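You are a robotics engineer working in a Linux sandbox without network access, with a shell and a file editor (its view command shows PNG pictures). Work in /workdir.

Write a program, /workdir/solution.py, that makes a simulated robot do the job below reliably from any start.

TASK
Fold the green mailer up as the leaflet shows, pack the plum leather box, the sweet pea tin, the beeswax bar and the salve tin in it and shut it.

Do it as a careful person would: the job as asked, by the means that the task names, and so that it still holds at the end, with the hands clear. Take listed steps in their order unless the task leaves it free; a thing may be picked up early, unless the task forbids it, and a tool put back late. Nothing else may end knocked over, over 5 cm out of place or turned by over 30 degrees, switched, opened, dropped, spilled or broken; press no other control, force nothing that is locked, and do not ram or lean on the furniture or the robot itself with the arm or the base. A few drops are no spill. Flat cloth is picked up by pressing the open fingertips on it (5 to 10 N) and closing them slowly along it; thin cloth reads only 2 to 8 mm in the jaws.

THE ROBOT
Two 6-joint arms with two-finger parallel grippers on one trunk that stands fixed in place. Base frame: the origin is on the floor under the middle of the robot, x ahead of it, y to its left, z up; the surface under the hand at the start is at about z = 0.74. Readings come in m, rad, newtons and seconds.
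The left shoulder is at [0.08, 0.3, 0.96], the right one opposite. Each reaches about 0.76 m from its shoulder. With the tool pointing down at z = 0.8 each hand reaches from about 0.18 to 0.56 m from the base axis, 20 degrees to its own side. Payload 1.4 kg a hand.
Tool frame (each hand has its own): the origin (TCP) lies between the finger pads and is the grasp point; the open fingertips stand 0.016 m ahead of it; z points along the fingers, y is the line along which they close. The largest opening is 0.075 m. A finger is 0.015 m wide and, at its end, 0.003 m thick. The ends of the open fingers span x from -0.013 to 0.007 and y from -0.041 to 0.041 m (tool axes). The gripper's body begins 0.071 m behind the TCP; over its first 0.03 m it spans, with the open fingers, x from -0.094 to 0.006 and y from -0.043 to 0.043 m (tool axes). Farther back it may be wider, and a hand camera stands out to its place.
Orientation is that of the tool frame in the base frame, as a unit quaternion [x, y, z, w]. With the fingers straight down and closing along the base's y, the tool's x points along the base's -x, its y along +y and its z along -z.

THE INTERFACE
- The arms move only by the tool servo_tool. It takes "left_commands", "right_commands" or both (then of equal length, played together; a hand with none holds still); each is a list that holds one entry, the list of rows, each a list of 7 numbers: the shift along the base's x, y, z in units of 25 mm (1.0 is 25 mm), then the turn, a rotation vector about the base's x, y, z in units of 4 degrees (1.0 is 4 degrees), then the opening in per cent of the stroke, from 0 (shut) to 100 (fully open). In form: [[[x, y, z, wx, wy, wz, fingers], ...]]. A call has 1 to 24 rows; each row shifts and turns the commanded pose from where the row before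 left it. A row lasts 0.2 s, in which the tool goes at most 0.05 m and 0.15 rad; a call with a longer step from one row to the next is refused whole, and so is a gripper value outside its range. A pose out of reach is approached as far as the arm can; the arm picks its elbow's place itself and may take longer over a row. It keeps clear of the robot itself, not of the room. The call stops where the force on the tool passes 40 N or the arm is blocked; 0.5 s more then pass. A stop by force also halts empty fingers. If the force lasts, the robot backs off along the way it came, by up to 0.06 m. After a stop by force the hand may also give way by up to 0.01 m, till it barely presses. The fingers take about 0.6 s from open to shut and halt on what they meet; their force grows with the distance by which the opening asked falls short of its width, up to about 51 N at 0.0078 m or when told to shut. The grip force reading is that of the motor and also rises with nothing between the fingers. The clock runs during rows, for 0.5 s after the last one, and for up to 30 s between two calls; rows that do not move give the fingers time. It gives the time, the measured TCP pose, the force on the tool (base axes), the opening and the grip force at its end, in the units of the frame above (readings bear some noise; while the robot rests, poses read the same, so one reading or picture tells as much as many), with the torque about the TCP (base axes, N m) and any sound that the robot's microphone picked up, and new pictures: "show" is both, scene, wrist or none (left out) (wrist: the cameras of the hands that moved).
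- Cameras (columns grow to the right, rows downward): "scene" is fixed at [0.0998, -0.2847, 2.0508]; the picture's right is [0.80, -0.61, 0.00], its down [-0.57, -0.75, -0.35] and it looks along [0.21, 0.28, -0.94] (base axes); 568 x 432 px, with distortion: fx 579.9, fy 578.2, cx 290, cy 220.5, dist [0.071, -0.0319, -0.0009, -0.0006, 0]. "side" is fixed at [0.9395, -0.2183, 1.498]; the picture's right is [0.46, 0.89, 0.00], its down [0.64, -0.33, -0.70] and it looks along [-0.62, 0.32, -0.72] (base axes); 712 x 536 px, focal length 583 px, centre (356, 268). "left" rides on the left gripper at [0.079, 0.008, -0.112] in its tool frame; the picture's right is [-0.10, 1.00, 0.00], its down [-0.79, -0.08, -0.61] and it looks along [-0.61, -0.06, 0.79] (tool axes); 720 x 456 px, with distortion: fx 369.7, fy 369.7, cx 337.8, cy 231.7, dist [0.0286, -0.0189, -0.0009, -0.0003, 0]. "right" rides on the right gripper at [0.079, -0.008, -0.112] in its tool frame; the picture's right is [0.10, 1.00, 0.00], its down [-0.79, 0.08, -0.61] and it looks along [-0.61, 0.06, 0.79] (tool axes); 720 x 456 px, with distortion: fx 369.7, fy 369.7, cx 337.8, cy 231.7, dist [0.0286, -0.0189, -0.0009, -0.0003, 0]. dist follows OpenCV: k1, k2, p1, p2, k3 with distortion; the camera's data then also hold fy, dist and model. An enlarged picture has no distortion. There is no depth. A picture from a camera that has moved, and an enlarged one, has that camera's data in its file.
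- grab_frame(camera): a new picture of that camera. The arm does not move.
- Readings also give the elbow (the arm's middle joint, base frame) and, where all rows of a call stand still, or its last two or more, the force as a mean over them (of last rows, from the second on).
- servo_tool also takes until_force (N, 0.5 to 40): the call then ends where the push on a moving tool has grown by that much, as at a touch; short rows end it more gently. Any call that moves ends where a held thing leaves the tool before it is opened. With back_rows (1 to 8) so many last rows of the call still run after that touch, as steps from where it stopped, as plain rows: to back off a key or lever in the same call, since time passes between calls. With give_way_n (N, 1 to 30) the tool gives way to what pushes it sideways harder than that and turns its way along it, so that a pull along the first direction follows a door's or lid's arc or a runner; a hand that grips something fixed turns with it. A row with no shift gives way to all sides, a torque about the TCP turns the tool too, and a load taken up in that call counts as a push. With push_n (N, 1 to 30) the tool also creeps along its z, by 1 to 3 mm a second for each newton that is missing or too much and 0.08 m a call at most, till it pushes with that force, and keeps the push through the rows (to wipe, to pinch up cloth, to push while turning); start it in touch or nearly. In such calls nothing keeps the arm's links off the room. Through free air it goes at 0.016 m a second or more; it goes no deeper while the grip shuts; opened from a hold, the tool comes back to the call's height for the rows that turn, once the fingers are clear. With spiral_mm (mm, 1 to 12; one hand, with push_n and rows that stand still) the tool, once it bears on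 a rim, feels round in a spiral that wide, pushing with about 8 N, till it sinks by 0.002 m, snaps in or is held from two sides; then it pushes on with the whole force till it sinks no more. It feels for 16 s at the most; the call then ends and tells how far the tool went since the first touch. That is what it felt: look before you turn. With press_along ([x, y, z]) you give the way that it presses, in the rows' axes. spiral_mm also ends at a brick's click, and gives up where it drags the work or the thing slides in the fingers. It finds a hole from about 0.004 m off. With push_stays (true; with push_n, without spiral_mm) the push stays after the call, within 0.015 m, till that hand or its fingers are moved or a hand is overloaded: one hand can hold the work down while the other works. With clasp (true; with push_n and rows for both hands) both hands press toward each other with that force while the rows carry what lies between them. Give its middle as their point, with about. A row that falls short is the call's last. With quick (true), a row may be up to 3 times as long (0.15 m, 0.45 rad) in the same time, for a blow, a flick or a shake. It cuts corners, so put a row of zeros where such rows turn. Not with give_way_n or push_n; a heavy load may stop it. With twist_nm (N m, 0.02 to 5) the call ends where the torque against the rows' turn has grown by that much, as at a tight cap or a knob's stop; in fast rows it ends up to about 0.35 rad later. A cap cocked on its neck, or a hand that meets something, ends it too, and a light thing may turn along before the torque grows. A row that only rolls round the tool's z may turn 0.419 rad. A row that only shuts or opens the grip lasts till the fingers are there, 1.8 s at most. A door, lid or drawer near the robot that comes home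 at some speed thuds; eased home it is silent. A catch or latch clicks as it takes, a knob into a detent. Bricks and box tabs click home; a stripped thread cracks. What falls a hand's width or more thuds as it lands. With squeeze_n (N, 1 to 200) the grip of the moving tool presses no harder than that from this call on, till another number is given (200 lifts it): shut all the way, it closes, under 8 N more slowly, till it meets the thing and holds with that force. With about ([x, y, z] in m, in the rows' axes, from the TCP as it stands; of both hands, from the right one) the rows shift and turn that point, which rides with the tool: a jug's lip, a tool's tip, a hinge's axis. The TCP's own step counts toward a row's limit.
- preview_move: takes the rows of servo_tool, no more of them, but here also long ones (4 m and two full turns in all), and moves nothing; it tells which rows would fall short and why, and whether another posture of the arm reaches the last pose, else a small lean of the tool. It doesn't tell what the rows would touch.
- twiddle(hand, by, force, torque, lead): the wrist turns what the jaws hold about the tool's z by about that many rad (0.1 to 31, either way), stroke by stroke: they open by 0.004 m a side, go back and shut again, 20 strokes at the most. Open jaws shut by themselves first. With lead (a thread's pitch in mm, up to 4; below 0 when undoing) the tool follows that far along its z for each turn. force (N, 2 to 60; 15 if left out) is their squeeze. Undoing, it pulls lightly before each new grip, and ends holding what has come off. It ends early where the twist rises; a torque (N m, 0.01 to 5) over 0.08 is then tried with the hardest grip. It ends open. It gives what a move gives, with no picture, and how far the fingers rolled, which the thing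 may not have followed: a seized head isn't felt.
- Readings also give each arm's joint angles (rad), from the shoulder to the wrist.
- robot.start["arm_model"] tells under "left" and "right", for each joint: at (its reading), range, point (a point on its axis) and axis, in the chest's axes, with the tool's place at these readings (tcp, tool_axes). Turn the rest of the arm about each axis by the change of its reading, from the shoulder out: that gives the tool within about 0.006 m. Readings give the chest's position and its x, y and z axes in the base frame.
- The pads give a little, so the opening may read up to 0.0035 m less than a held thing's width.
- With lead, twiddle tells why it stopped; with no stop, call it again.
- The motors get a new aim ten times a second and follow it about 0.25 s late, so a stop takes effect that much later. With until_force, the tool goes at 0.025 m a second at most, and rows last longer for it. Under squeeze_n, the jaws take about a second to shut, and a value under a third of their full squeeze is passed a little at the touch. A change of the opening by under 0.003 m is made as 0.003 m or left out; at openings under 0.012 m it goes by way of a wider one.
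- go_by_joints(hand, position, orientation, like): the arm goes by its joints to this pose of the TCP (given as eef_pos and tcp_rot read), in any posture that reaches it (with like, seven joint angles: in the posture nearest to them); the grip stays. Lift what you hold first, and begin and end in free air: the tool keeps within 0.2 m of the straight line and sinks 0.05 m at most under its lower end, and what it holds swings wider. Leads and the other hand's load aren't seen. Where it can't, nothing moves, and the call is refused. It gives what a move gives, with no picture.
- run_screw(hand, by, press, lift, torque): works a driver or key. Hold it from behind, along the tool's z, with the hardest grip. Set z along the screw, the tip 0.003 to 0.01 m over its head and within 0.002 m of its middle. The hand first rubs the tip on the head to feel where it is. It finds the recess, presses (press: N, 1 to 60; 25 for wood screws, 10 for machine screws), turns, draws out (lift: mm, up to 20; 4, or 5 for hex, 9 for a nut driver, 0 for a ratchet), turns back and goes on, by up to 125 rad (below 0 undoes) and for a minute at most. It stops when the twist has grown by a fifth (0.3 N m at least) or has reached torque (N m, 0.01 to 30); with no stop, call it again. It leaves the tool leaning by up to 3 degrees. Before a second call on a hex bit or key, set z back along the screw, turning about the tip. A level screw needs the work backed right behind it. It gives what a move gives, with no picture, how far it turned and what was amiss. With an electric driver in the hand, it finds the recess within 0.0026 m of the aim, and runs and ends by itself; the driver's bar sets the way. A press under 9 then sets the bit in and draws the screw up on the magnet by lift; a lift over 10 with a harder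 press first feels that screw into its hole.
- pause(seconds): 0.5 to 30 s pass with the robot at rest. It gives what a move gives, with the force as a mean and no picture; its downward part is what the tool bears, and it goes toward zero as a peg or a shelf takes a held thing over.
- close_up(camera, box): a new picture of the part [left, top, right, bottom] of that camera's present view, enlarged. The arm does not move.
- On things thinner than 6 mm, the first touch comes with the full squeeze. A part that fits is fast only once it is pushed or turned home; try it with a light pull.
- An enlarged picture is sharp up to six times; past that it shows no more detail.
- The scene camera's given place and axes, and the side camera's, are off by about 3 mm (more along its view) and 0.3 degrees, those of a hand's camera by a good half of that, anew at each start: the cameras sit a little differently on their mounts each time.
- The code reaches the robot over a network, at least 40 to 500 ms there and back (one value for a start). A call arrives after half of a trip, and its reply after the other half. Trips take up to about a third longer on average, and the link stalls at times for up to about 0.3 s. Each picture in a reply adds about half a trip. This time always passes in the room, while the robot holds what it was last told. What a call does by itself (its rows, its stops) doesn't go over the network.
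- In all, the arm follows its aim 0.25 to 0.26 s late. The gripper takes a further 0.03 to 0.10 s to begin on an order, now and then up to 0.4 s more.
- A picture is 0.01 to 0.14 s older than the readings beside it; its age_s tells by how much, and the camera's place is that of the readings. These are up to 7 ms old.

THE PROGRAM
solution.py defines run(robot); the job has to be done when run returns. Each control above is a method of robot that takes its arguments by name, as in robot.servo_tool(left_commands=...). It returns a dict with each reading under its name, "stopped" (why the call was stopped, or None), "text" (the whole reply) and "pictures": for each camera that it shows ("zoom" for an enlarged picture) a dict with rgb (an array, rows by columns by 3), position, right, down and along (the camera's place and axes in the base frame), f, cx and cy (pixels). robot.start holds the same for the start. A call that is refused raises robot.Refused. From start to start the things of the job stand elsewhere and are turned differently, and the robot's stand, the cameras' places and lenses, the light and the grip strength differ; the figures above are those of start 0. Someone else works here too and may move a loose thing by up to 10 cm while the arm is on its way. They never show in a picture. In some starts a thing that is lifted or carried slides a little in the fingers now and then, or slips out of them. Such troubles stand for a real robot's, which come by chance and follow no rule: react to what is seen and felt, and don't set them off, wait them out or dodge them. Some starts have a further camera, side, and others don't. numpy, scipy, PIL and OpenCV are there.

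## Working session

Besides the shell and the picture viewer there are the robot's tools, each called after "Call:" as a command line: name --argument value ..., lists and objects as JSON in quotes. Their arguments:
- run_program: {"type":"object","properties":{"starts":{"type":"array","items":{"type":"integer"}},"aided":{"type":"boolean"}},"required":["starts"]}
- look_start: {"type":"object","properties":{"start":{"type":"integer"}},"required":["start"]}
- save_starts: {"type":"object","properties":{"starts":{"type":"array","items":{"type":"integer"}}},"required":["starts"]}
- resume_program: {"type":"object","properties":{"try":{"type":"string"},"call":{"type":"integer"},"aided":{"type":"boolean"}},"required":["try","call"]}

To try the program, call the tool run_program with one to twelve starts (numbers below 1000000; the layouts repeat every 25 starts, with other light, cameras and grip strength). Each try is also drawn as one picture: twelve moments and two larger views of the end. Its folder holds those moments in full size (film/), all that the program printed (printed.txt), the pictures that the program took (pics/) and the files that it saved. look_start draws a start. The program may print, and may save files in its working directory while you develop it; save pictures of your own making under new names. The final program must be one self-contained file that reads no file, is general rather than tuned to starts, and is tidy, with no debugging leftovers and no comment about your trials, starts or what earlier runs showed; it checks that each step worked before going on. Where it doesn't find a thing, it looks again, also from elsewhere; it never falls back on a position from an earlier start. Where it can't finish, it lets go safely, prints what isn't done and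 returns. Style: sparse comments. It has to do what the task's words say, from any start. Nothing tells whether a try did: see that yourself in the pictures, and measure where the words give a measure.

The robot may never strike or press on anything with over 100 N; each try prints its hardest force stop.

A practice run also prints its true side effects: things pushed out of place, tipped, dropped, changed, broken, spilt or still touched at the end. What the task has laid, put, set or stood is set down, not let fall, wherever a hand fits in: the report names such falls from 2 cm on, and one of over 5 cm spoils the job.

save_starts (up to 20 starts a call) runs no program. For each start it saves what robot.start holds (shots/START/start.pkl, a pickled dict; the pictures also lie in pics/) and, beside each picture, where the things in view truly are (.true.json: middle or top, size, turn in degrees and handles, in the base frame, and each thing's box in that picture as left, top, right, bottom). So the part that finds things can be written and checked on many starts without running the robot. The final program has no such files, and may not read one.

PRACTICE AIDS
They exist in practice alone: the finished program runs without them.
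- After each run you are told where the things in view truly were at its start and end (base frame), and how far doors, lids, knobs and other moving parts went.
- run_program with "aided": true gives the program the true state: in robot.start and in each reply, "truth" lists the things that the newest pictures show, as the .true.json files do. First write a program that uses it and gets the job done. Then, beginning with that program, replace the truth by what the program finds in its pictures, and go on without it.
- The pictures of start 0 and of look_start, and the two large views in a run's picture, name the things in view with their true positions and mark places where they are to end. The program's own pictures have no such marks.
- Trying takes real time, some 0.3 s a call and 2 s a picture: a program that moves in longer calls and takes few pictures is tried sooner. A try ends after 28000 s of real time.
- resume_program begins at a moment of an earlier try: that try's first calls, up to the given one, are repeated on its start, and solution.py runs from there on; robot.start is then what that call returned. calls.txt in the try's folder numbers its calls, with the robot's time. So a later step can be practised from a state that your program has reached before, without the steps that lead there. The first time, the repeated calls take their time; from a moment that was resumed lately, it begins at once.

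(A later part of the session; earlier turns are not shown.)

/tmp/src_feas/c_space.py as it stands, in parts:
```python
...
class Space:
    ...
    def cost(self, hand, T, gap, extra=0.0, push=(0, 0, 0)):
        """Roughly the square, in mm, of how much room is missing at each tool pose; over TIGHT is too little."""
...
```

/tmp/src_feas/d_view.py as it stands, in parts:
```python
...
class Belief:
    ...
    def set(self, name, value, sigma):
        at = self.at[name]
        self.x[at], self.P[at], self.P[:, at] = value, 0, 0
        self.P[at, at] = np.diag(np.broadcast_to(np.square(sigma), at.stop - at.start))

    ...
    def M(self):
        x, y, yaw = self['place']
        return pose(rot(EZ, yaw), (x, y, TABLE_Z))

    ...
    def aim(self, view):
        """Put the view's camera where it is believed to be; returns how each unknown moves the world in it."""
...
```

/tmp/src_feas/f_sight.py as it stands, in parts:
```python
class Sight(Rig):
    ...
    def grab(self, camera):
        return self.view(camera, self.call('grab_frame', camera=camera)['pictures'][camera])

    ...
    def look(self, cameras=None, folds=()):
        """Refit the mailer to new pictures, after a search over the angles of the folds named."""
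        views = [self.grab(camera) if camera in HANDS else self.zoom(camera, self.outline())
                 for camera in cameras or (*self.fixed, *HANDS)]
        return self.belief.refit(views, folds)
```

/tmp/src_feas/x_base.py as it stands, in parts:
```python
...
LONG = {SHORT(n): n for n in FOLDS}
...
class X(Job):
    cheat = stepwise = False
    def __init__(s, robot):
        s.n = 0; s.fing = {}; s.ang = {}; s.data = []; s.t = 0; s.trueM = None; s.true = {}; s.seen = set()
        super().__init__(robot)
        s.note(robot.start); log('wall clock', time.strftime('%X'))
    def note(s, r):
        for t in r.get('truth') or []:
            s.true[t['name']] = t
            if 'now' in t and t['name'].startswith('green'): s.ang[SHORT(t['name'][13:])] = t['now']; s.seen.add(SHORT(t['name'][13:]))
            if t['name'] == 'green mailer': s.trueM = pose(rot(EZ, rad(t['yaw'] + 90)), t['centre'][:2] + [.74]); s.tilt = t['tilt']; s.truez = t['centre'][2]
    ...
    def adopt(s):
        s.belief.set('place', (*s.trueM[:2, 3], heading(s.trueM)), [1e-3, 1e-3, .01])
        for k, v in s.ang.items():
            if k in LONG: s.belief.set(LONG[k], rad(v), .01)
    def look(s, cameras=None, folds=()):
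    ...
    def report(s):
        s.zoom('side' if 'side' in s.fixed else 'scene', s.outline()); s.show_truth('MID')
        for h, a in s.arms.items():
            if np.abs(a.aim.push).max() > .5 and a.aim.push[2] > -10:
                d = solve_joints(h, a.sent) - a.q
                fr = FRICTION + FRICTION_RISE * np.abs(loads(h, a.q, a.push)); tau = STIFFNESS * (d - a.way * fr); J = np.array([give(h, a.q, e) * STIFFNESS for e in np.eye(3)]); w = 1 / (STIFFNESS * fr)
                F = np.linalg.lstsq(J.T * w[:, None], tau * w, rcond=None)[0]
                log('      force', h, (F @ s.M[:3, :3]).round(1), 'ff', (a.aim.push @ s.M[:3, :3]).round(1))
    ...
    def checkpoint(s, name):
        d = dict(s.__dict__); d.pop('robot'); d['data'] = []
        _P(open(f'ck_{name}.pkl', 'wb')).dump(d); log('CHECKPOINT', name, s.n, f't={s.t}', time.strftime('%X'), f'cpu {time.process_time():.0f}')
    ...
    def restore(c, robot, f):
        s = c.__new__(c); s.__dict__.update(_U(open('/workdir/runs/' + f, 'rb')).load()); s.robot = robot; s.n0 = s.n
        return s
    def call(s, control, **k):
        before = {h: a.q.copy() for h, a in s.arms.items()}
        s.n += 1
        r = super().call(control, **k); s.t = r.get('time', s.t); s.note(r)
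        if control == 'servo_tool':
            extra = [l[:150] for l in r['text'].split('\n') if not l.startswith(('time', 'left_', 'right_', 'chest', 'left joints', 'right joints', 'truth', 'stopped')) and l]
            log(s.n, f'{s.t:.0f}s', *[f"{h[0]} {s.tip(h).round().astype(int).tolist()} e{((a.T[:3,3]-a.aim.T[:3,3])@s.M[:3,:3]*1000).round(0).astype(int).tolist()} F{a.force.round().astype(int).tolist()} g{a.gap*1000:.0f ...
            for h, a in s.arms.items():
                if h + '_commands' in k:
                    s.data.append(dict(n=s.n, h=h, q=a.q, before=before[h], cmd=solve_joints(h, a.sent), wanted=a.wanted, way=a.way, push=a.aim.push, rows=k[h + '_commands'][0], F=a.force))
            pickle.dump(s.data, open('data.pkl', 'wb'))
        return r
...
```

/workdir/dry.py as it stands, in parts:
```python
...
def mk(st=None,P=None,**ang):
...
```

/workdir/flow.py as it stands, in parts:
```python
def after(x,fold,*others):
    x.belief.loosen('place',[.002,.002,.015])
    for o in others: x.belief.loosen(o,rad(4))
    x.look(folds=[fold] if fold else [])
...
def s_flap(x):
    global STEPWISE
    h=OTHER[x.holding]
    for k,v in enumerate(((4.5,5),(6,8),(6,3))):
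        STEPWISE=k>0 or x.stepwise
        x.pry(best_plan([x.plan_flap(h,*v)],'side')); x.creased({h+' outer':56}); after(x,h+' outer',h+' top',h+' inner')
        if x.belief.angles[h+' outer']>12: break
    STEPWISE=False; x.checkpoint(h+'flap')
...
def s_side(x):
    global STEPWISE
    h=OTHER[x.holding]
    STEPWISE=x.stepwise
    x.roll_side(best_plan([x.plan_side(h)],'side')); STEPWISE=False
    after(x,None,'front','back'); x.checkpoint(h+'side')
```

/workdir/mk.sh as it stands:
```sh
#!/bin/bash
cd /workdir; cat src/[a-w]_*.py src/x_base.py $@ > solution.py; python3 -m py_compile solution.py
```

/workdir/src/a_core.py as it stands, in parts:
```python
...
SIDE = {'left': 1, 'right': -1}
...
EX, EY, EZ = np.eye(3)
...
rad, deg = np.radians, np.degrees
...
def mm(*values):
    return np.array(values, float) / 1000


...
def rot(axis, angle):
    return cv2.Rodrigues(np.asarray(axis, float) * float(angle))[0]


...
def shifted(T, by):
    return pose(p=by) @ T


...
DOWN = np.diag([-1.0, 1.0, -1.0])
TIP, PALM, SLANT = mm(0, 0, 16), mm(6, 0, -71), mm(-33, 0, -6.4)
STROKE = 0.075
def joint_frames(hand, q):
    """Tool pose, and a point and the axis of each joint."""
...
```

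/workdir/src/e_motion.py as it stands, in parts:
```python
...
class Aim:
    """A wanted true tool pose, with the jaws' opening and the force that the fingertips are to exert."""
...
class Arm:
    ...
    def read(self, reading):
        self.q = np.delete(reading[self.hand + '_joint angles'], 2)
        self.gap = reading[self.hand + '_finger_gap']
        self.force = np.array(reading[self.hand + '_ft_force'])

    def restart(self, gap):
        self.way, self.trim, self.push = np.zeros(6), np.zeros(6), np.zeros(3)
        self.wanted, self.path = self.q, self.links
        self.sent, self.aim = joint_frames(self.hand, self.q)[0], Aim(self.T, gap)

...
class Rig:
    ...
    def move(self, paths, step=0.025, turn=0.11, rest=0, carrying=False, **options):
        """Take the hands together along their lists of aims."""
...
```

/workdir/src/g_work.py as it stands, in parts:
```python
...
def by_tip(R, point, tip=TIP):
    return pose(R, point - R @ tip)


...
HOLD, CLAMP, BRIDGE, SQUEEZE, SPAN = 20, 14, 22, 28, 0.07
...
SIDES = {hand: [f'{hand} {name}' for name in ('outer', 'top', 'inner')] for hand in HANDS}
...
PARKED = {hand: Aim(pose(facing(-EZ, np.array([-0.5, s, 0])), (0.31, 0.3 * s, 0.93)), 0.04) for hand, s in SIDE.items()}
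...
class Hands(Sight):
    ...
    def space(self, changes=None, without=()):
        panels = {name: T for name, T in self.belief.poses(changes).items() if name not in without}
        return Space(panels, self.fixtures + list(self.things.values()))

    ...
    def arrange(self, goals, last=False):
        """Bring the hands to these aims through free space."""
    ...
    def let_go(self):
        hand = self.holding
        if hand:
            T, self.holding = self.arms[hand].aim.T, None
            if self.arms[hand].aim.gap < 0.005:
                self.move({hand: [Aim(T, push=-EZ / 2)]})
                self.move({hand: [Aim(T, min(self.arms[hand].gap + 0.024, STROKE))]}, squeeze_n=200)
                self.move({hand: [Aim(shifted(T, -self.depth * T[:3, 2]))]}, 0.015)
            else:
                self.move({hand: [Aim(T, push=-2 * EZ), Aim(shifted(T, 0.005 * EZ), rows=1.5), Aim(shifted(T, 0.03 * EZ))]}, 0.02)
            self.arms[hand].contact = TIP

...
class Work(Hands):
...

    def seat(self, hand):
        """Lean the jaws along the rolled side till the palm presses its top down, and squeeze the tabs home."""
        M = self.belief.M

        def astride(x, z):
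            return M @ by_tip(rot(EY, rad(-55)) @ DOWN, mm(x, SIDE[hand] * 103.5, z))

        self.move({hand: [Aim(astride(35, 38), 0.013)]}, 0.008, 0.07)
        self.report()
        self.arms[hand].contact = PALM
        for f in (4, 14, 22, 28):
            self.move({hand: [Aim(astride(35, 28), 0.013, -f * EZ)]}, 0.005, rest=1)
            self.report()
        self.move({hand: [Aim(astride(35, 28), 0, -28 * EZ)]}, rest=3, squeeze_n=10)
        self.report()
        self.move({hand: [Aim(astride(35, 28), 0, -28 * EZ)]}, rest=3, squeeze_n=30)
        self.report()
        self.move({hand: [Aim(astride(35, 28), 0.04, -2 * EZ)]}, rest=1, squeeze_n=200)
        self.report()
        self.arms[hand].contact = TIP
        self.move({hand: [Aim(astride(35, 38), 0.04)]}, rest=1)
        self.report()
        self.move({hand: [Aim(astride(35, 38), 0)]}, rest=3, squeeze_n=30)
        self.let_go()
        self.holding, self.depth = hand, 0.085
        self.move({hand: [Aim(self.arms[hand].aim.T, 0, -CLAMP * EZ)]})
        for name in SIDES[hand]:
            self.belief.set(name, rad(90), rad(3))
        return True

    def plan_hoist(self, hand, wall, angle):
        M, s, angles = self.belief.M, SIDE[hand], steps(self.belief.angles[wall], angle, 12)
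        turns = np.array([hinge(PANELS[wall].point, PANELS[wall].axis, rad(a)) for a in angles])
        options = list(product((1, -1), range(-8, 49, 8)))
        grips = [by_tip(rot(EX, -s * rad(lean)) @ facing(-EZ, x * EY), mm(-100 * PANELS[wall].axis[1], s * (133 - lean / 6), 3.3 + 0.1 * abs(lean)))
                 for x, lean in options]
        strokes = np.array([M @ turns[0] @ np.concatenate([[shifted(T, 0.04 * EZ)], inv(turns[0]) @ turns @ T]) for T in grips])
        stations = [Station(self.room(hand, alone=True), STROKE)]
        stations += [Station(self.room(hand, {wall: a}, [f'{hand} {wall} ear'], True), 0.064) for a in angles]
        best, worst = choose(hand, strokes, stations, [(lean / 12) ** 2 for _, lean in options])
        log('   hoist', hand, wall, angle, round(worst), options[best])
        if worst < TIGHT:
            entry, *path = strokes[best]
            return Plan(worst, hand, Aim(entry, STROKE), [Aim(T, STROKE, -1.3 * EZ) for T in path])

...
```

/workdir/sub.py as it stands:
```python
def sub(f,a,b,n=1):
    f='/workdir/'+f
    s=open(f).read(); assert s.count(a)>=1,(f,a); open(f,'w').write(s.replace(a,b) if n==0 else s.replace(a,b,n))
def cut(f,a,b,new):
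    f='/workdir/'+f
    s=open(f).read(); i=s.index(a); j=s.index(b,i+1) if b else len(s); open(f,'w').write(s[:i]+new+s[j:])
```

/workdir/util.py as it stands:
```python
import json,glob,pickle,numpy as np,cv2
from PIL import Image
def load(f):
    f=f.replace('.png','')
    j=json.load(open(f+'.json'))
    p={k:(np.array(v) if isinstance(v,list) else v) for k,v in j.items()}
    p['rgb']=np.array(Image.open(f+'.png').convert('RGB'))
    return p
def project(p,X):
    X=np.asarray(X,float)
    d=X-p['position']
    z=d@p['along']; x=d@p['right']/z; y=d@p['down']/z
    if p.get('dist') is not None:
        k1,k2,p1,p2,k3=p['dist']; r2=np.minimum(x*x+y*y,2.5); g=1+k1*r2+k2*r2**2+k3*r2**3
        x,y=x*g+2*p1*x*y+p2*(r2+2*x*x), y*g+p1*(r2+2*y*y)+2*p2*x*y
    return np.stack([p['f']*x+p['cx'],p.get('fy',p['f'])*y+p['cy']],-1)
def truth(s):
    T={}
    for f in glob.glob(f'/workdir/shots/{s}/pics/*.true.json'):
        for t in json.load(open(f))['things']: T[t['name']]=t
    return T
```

```bash
cd /workdir
python3 - <<'E'
from sub import *
sub('src/x_base.py',"    def call(s, control, **k):","""    def rewind(s, run, n):
        s.n = n; s.note(s.robot.start)
        for h, a in s.arms.items():
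            a.read(s.robot.start)
            D = [d for d in pickle.load(open(f'/workdir/runs/{run}/data.pkl', 'rb')) if d['h'] == h and d['n'] <= n]
            if D:
                d = D[-1]; a.restart(d['rows'][-1][6] * STROKE / 100); a.way, a.push = d['way'], d['push']; a.path = a.links
                a.aim = Aim(a.T, a.aim.gap, a.push); a.sent = joint_frames(h, d['cmd'])[0]
    def call(s, control, **k):""")
sub('src/x_base.py',"if k in LONG: s.belief.set(LONG[k], rad(v), .01)","if k in LONG and (k in s.fresh or not s.cheat): s.belief.set(LONG[k], rad(v), .01)")
sub('src/x_base.py',"        s.seen = set()\n    def adopt","        s.fresh, s.seen = s.seen, set()\n    def adopt")
sub('src/x_base.py',"cheat = stepwise = False","cheat = stepwise = False; fresh = ()")
E
cat > exp.py <<'E'
@guard
def run(robot):
    x=X.restore(robot,'035_start22/ck_leftflap.pkl'); x.cheat=False
    x.rewind('036_start22',241); x.report(); x.adopt(); h='left'; a=x.arms[h]; T=a.aim.T
    x.move({h:[Aim(T,0)]},rest=2,squeeze_n=6); x.report()
    a.contact=PALM
    for d,f in ((4,4),(8,10),(8,18),(8,26)):
        x.move({h:[Aim(shifted(T,-d/1000*EZ),0,-f*EZ)]},.004,rest=1); x.report()
    x.grab(h)
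    x.move({h:[Aim(a.aim.T,0,-26*EZ)]},rest=2,squeeze_n=30); x.report()
    x.move({h:[Aim(a.aim.T,.04,-2*EZ)]},rest=1,squeeze_n=200); a.contact=TIP
    x.move({h:[Aim(shifted(T,.012*EZ),.04)]},rest=1); x.report(); x.grab(h); x.checkpoint('seat')
E
./mk.sh flow.py exp.py
```

```text
(no output)
```

Call:
resume_program --try "036_start22" --call 241 --aided true

```text
start 22: the program ran to its end; ended at 462 s after 18 calls; force stops 0; side effects: gift box right front ear is still touched; gift box right back ear is still touched; picture: runs/037_start22/film.png
truly, at the start (base frame, m): green mailer middle [0.38, -0.007, 0.741], turned -89.0 degrees; plum leather box middle [0.399, -0.413, 0.749], turned -32.0 degrees; green mailer inside top [0.384, -0.007, 0.743], turned -89.0 degrees; sweet pea tin middle [0.583, 0.227, 0.748], turned -30.0 degrees; beeswax bar middle [0.361, 0.309, 0.748], turned 30.0 degrees; salve tin middle [0.517, -0.389, 0.749], turned -178.0 degrees; green mailer left front ear middle [0.278, 0.126, 0.741], turned to -0.0 degrees (shut 90.0, open 0.0); green mailer right inner wall middle [0.385, -0.224, 0.741], turned to 0.0 degrees (shut 90.0, open 0.0); green mailer right wall top middle [0.384, -0.187, 0.741], turned to 0.0 degrees (shut 90.0, open 0.0); green mailer left outer wall middle [0.377, 0.135, 0.741], turned to 0.0 degrees (shut 90.0, open 0.0); green mailer right outer wall middle [0.383, -0.15, 0.741], turned to 0.0 degrees (shut 90.0, open 0.0); green mailer right front ear middle [0.284, -0.144, 0.741], turned to -0.0 degrees (shut 90.0, open 0.0); green mailer left wall top middle [0.376, 0.173, 0.741], turned to 0.0 degrees (shut 90.0, open 0.0); green mailer left inner wall middle [0.375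, 0.21, 0.741], turned to 0.0 degrees (shut 90.0, open 0.0); green mailer front wall middle [0.28, -0.009, 0.741], turned to 0.0 degrees (shut 90.0, open 0.0); green mailer right back ear middle [0.482, -0.14, 0.741], turned to 0.0 degrees (shut 90.0, open 0.0)
truly, at the end (base frame, m): green mailer middle [0.392, -0.009, 0.742], turned -95.0 degrees; plum leather box middle [0.399, -0.413, 0.749], turned -32.0 degrees; green mailer inside top [0.396, -0.01, 0.743], turned -95.0 degrees; sweet pea tin middle [0.583, 0.227, 0.748], turned -30.0 degrees; beeswax bar middle [0.361, 0.309, 0.748], turned 30.0 degrees; salve tin middle [0.517, -0.389, 0.749], turned -178.0 degrees; green mailer left wall top middle [0.401, 0.095, 0.809], turned to 91.5 degrees (shut 90.0, open 0.0); green mailer left inner wall middle [0.401, 0.092, 0.776], turned to 87.9 degrees (shut 90.0, open 0.0); green mailer left outer wall middle [0.402, 0.099, 0.776], turned to 89.6 degrees (shut 90.0, open 0.0); green mailer left back ear middle [0.437, 0.092, 0.774], turned to 89.6 degrees (shut 90.0, open 0.0); green mailer left front ear middle [0.365, 0.098, 0.774], turned to 89.6 degrees (shut 90.0, open 0.0); green mailer right front ear middle [0.346, -0.117, 0.774], turned to 78.0 degrees (shut 90.0, open 0.0); green mailer right back ear middle [0.42, -0.123, 0.774], turned to 78.3 degrees (shut 90.0, open 0.0); green mailer right outer wall middle [0.38, -0.151, 0.748], turned to 11.1 degrees (shut 90.0, open 0.0); green mailer right lid wing middle [0.447, -0.137, 0.876], turned to 1.2 degrees (shut 90.0, open 0.0); green mailer left lid wing middle [0.468, 0.107, 0.876], turned to -0.1 degrees (shut 90.0, open 0.0)
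truly, parts that move: green mailer left front ear turns from 90 (shut) to 0 (open) degrees: -0 at the start, -0 to 90.4 on the way, 89.6 at the end; green mailer right inner wall turns from 90 (shut) to 0 (open) degrees: 0 at the start, 0 to 0.1 on the way, 0.1 at the end; green mailer right wall top turns from 90 (shut) to 0 (open) degrees: 0 at the start, 0 to 17.9 on the way, 17.9 at the end; green mailer left outer wall turns from 90 (shut) to 0 (open) degrees: 0 at the start, 0 to 90.4 on the way, 89.6 at the end; green mailer right outer wall turns from 90 (shut) to 0 (open) degrees: 0 at the start, 0 to 11.3 on the way, 11.1 at the end; green mailer right front ear turns from 90 (shut) to 0 (open) degrees: -0 at the start, -0 to 83.3 on the way, 78 at the end; green mailer left wall top turns from 90 (shut) to 0 (open) degrees: 0 at the start, 0 to 91.7 on the way, 91.5 at the end; green mailer left inner wall turns from 90 (shut) to 0 (open) degrees: 0 at the start, 0 to 110.2 on the way, 87.9 at the end
```

```bash
cd /workdir; cat runs/037_start22/log.txt | sed 's/Rwing:1?* //; s/lid:1?*//' | cut -c1-220
```

```text
   MID 242 384s dM [8.0, -0.7] -3.0  Lbe:90(88) Lfe:90 Linner:110(12) Louter:90(50) Ltop:70(36) Rbe:78 Rfe:78(83) Router:11 Rtop:18? back:90? front:90? 
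243 442s l [16, 105, 38] e[-1, 0, -1] F[2, -1, 0] g10  
   MID 244 442s dM [0.0, 0.0] 0.0  Lbe:90 Lfe:90 Linner:110 Louter:90 Ltop:70 Rbe:78 Rfe:78 Router:11 Rtop:18? back:90? front:90? 
245 445s l [16, 105, 38] e[-1, -1, 3] F[-2, 0, 10] g10  
   MID 246 445s dM [0.0, 0.0] 0.0  Lbe:90 Lfe:90 Linner:109 Louter:90 Ltop:71 Rbe:78 Rfe:78 Router:11 Rtop:18? back:90? front:90? 
      force left [ 3.5 -0.1 -6.1] ff [ 0.  0. -4.]
247 448s l [18, 105, 32] e[2, 0, 1] F[-1, -1, 11] g10  ['heard: click, click']
   MID 248 448s dM [0.0, 0.0] 0.0  Lbe:90 Lfe:90 Linner:100(110) Louter:90 Ltop:80(70) Rbe:78 Rfe:78 Router:11 Rtop:18 back:90? front:90? 
249 450s l [20, 103, 35] e[3, -2, 4] F[-2, 1, 20] g10  
   MID 250 450s dM [0.0, 0.0] 0.0  Lbe:90 Lfe:90 Linner:100(110) Louter:90 Ltop:81(70) Rbe:78 Rfe:78 Router:11 Rtop:18 back:90? front:90? 
251 453s l [18, 107, 31] e[2, 1, 0] F[0, -1, 24] g10  
   MID 252 453s dM [0.0, 0.0] 0.0  Lbe:90 Lfe:90 Linner:89(110) Louter:90 Ltop:92(70) Rbe:78 Rfe:78 Router:11 Rtop:18 back:90? front:90? 
254 456s l [18, 107, 31] e[1, 1, -1] F[0, -1, 26] g10  
   MID 255 456s dM [0.0, 0.0] 0.0  Lbe:90 Lfe:90 Linner:89(110) Louter:90 Ltop:91(70) Rbe:78 Rfe:78 Router:11 Rtop:18 back:90? front:90? 
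256 459s l [18, 93, 30] e[1, -12, -1] F[0, -3, 4] g40  
257 460s l [15, 101, 51] e[-1, -4, 1] F[0, 0, -3] g40  
   MID 258 460s dM [0.0, 0.0] 0.0  Lbe:90 Lfe:90 Linner:88(110) Louter:90 Ltop:92(70) Rbe:78 Rfe:78 Router:11 Rtop:18 back:90? front:90? 
CHECKPOINT seat 259 t=460.2 01:28:34 cpu 1
END 01:28:34 cpu 1
```

```bash
cd /workdir
python3 - <<'E'
from sub import *
cut('src/g_work.py',"    def seat(self, hand):","    def plan_hoist(",'''    def astride(self, hand, height):
        return self.belief.M @ by_tip(rot(EY, rad(-55)) @ DOWN, mm(20, SIDE[hand] * 104, height))

    def seat(self, hand):
        """Pinch the rolled side shut with the jaws leaning along it, and press its tabs home with the palm."""
        high, low = self.astride(hand, 41), self.astride(hand, 30)
        self.move({hand: [Aim(high, 0.022)]}, 0.008, 0.07)
        self.report()
        self.move({hand: [Aim(high, 0)]}, rest=2, squeeze_n=30)
        self.report()
        self.arms[hand].contact = PALM
        self.move({hand: [Aim(high, 0, rows=2), Aim(low, 0, -10 * EZ, 4)]}, 0.004, squeeze_n=6)
        self.report()
        self.move({hand: [Aim(low, 0, -26 * EZ, 5)]}, rest=2)
        self.report()
        self.move({hand: [Aim(low, 0, -CLAMP * EZ, 3)]}, squeeze_n=30)
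        self.let_go()
        self.holding, self.depth = hand, 0.085
        for name in SIDES[hand]:
            self.belief.set(name, rad(90), rad(3))
        return True

''')
sub('src/g_work.py',"self.move({hand: [Aim(T, push=-EZ / 2)]})","self.move({hand: [Aim(T, push=-EZ / 2)]})\n                self.arms[hand].contact = TIP")
E
cat > exp.py <<'E'
@guard
def run(robot):
    x=X.restore(robot,'037_start22/ck_seat.pkl'); x.adopt(); h='left'
    x.move({h:[Aim(x.astride(h,38),.04)]},.008); x.move({h:[Aim(x.astride(h,34),0)]},rest=2,squeeze_n=30)
    x.arms[h].contact=PALM; x.move({h:[Aim(x.astride(h,30),0,-CLAMP*EZ,3)]}); x.let_go(); x.holding,x.depth=h,.085
    after(x,None); x.checkpoint('held')
    s_flap(x); x.stepwise=True; s_side(x)
    x.let_go(); x.arrange(PARKED); x.look(); x.checkpoint('box')
E
./mk.sh flow.py exp.py
```

```text
(no output)
```

Call:
resume_program --try "037_start22" --call 259 --aided true

```text
start 22: the program ran to its end; ended at 552 s after 62 calls; force stops 0; side effects: gift box front is still touched; picture: runs/038_start22/film.png
truly, at the start (base frame, m): green mailer middle [0.38, -0.007, 0.741], turned -89.0 degrees; plum leather box middle [0.399, -0.413, 0.749], turned -32.0 degrees; green mailer inside top [0.384, -0.007, 0.743], turned -89.0 degrees; sweet pea tin middle [0.583, 0.227, 0.748], turned -30.0 degrees; beeswax bar middle [0.361, 0.309, 0.748], turned 30.0 degrees; salve tin middle [0.517, -0.389, 0.749], turned -178.0 degrees; green mailer left front ear middle [0.278, 0.126, 0.741], turned to -0.0 degrees (shut 90.0, open 0.0); green mailer right inner wall middle [0.385, -0.224, 0.741], turned to 0.0 degrees (shut 90.0, open 0.0); green mailer right wall top middle [0.384, -0.187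, 0.741], turned to 0.0 degrees (shut 90.0, open 0.0); green mailer left outer wall middle [0.377, 0.135, 0.741], turned to 0.0 degrees (shut 90.0, open 0.0); green mailer right outer wall middle [0.383, -0.15, 0.741], turned to 0.0 degrees (shut 90.0, open 0.0); green mailer right front ear middle [0.284, -0.144, 0.741], turned to -0.0 degrees (shut 90.0, open 0.0); green mailer left wall top middle [0.376, 0.173, 0.741], turned to 0.0 degrees (shut 90.0, open 0.0); green mailer left inner wall middle [0.375, 0.21, 0.741], turned to 0.0 degrees (shut 90.0, open 0.0); green mailer front wall middle [0.28, -0.009, 0.741], turned to 0.0 degrees (shut 90.0, open 0.0); green mailer right back ear middle [0.482, -0.14, 0.741], turned to 0.0 degrees (shut 90.0, open 0.0)
truly, at the end (base frame, m): green mailer middle [0.407, -0.008, 0.741], turned -92.0 degrees; plum leather box middle [0.399, -0.413, 0.749], turned -32.0 degrees; green mailer inside top [0.411, -0.008, 0.743], turned -92.0 degrees; sweet pea tin middle [0.583, 0.227, 0.748], turned -30.0 degrees; beeswax bar middle [0.361, 0.309, 0.748], turned 30.0 degrees; salve tin middle [0.517, -0.389, 0.749], turned -178.0 degrees; green mailer right inner wall middle [0.403, -0.109, 0.778], turned to 103.0 degrees (shut 90.0, open 0.0); green mailer right outer wall middle [0.403, -0.116, 0.776], turned to 89.7 degrees (shut 90.0, open 0.0); green mailer right front ear middle [0.366, -0.111, 0.775], turned to 89.6 degrees (shut 90.0, open 0.0); green mailer right wall top middle [0.403, -0.113, 0.81], turned to 76.3 degrees (shut 90.0, open 0.0); green mailer right back ear middle [0.441, -0.114, 0.775], turned to 89.6 degrees (shut 90.0, open 0.0); green mailer left front ear middle [0.372, 0.099, 0.775], turned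 to 89.6 degrees (shut 90.0, open 0.0); green mailer left wall top middle [0.41, 0.098, 0.809], turned to 90.6 degrees (shut 90.0, open 0.0); green mailer left outer wall middle [0.41, 0.101, 0.776], turned to 89.6 degrees (shut 90.0, open 0.0); green mailer left inner wall middle [0.41, 0.094, 0.776], turned to 88.8 degrees (shut 90.0, open 0.0); green mailer front wall middle [0.339, -0.005, 0.775], turned to 88.0 degrees (shut 90.0, open 0.0)
truly, parts that move: green mailer left front ear turns from 90 (shut) to 0 (open) degrees: -0 at the start, -0 to 89.9 on the way, 89.6 at the end; green mailer right inner wall turns from 90 (shut) to 0 (open) degrees: 0 at the start, 0 to 106.8 on the way, 103 at the end; green mailer right wall top turns from 90 (shut) to 0 (open) degrees: 0 at the start, 0 to 98 on the way, 76.3 at the end; green mailer left outer wall turns from 90 (shut) to 0 (open) degrees: 0 at the start, 0 to 90.3 on the way, 89.6 at the end; green mailer right outer wall turns from 90 (shut) to 0 (open) degrees: 0 at the start, 0 to 90.3 on the way, 89.7 at the end; green mailer right front ear turns from 90 (shut) to 0 (open) degrees: -0 at the start, -0 to 95.9 on the way, 89.6 at the end; green mailer left wall top turns from 90 (shut) to 0 (open) degrees: 0 at the start, 0 to 91.7 on the way, 90.6 at the end; green mailer left inner wall turns from 90 (shut) to 0 (open) degrees: 0 at the start, 0 to 110.2 on the way, 88.8 at the end
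```

```bash
cd /workdir; cat runs/038_start22/log.txt | sed 's/Rwing:1?* //; s/lid:1?*//; s/Lbe.*Ltop:[0-9?()]* //' | cut -c1-220
```

```text
260 463s l [18, 106, 35] e[-2, 2, -3] F[0, -1, 2] g40  
261 465s l [18, 105, 31] e[-2, 1, -2] F[-1, 0, 3] g9  
262 467s l [21, 103, 34] e[0, -1, 4] F[-6, 0, 19] g9  
263 469s r [-2, -73, 101] e[2, 0, 0] F[0, 0, -2] g66  
   LOOK [547, 486] 267 469s dM [-1.0, 0.4] -0.1  Rbe:78 Rfe:77 Router:11 Rtop:18 back:90? front:90? 
CHECKPOINT held 267 t=469.2 01:35:01 cpu 1
   across right 8 18.8 (((-0.016), 0), -1, (12, 32, 18.77777777777778))
268 479s r [-10, -224, 45] e[0, 1, 0] F[0, -1, 2] g60  
269 480s r [-8, -225, 45] e[2, 1, -1] F[1, 1, 2] g60  
   LOOK [133, 114] 270 480s dM [0.4, 0.8] -0.1  Rbe:78? Rfe:77 Router:11 Rtop:18 back:90 front:90? 
271 483s r [-10, -225, 19] e[1, 0, 0] F[-1, 0, 4] g60  
272 484s r [-10, -225, 12] e[1, 0, 1] F[1, -1, 2] g60  
273 489s r [-13, -112, 120] e[3, 4, 2] F[0, -2, -4] g61  
   MID 274 489s dM [0.4, 0.8] -0.1 tilt1 Rbe:86(79) Rfe:86(78) Rinner:6(0) Router:57(11) Rtop:32(18) back:90 front:90? 
      force right [-0.4  0.9 -0. ] ff [-0.   1.7 -0.5]
275 492s r [-15, -130, 150] e[1, 1, 3] F[-1, 1, -3] g61  
   LOOK [636, 553] 279 492s dM [-1.0, 0.6] -0.2  Rbe:86?(79) Rfe:82(76) Rinner:1 Router:57?(24) Rtop:32?(20) back:87 front:87 
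CHECKPOINT rightflap 279 t=491.9 01:37:53 cpu 3
   across right 0 0.0 (((-0.016), 0), -1, (32, 32, 0.0))
280 498s r [-12, -262, 88] e[0, -1, 1] F[4, 0, 1] g52  
   LOOK [105, 96] 281 498s dM [-0.5, 0.0] -0.1  Rbe:86?(79) Rfe:82?(77) Rinner:1 Router:24 Rtop:19 back:87 front:87(85) 
282 500s r [-13, -262, 59] e[-1, -1, -1] F[1, -1, 2] g52  
283 502s r [-14, -262, 50] e[-2, -1, -2] F[1, 0, 2] g52  
284 506s r [-9, -107, 83] e[7, 11, 4] F[0, -2, 5] g68  
285 508s r [-11, -106, 66] e[4, 5, 1] F[1, 0, 4] g68  
   MID 287 508s dM [-0.5, 0.0] -0.1  Rbe:89(79) Rfe:89(77) Rinner:11(1) Router:86(24) Rtop:84(19) back:87 front:87(85) 
      force right [-2.2 -2.1 -0.2] ff [ 0.   0.5 -4.3]
288 511s r [-12, -106, 59] e[4, -1, 3] F[-5, -5, 9] g53  
   MID 290 511s dM [-0.5, 0.0] -0.1  Rbe:89(79) Rfe:96(77) Rinner:39(1) Router:84(24) Rtop:77(19) back:87? front:87?(85) 
      force right [ 0.3  0.3 -5.8] ff [ 0.   0.  -4.6]
291 514s r [-11, -93, 51] e[5, 9, 5] F[-3, -2, 6] g47  
   MID 293 514s dM [0.5, 0.1] -0.1  Rbe:89(79) Rfe:94(77) Rinner:46(1) Router:85(24) Rtop:77(19) back:87? front:87?(85) 
      force right [-0.4 -1.6 -3.7] ff [ 0.   0.  -4.5]
294 516s r [-14, -95, 36] e[2, 5, 0] F[-1, -2, 3] g33  
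   MID 296 516s dM [0.6, -0.9] -0.1  Rbe:90(79) Rfe:90(77) Rinner:48(1) Router:89(24) Rtop:98(19) back:87? front:87?(85) 
      force right [-1.  -1.3 -0.6] ff [ 0.   0.  -3.3]
297 519s r [-14, -100, 34] e[2, 1, 6] F[-4, -6, 10] g20  
   MID 299 519s dM [0.5, 0.1] -0.1  Rbe:90(79) Rfe:90(77) Rinner:66(1) Router:89(24) Rtop:96(19) back:87? front:87?(85) 
      force right [ 0.8 -0.1 -3.3] ff [ 0.   0.  -2.5]
300 523s r [15, -99, 37] e[-5, 5, -3] F[-1, 0, 3] g22  
   MID 301 523s dM [10.2, 3.9] 3.9  Rbe:90(79) Rfe:90(77) Rinner:80(1) Router:89(24) Rtop:81(19) back:87? front:87?(85) 
302 526s r [15, -100, 38] e[-5, 4, -3] F[-2, -2, 4] g16  
   MID 303 526s dM [10.2, 3.9] 3.9  Rbe:90(79) Rfe:90(77) Rinner:91(1) Router:90(24) Rtop:78(19) back:87? front:87?(85) 
304 530s r [20, -99, 36] e[0, 5, 5] F[-5, -1, 14] g17  
   MID 305 530s dM [11.2, 4.0] 3.9  Rbe:90(79) Rfe:90(77) Rinner:89(1) Router:89(24) Rtop:80(19) back:87? front:87?(85) 
306 533s r [22, -99, 33] e[1, 5, 3] F[0, 1, 22] g19  
   MID 307 533s dM [11.2, 4.0] 3.9  Rbe:90(79) Rfe:90(77) Rinner:89(1) Router:89(24) Rtop:80(19) back:87? front:87?(85) 
308 536s r [21, -100, 31] e[1, 4, 1] F[-4, -2, 13] g12  
309 537s l [22, 109, 31] e[3, 4, 1] F[0, -1, 3] g9  
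310 538s l [21, 106, 30] e[2, 2, 0] F[0, -1, 2] g33  
312 541s l [-53, 105, 78] e[-2, 1, 0] F[4, -2, -3] g33  
   LOOK [695, 558] 316 541s dM [-0.4, 0.3] 0.2  Rbe:90(79) Rfe:90(86) Rinner:107(90) Router:90 Rtop:74(90) back:87? front:88 
CHECKPOINT rightside 316 t=541.4 01:44:26 cpu 9
318 550s r [1, -107, 29] e[-1, 1, -1] F[-3, 0, 2] g9  
320 552s r [1, -108, 28] e[-1, 1, -2] F[-2, 2, 3] g33  
Traceback (most recent call last):
  File "solution.py", line 1672, in run
    try: f(robot)
         ~^^^^^^^
  File "solution.py", line 1745, in run
    x.let_go(); x.arrange(PARKED); x.look(); x.checkpoint('box')
    ~~~~~~~~^^
  File "solution.py", line 1222, in let_go
    self.move({hand: [Aim(shifted(T, -self.depth * T[:3, 2]))]}, 0.015)
    ~~~~~~~~~^^^^^^^^^^^^^^^^^^^^^^^^^^^^^^^^^^^^^^^^^^^^^^^^^^^^^^^^^^
  File "solution.py", line 932, in move
    raise Failure('the arms would come too near each other')
<run_path>.Failure: the arms would come too near each other

END 01:45:25 cpu 9
```

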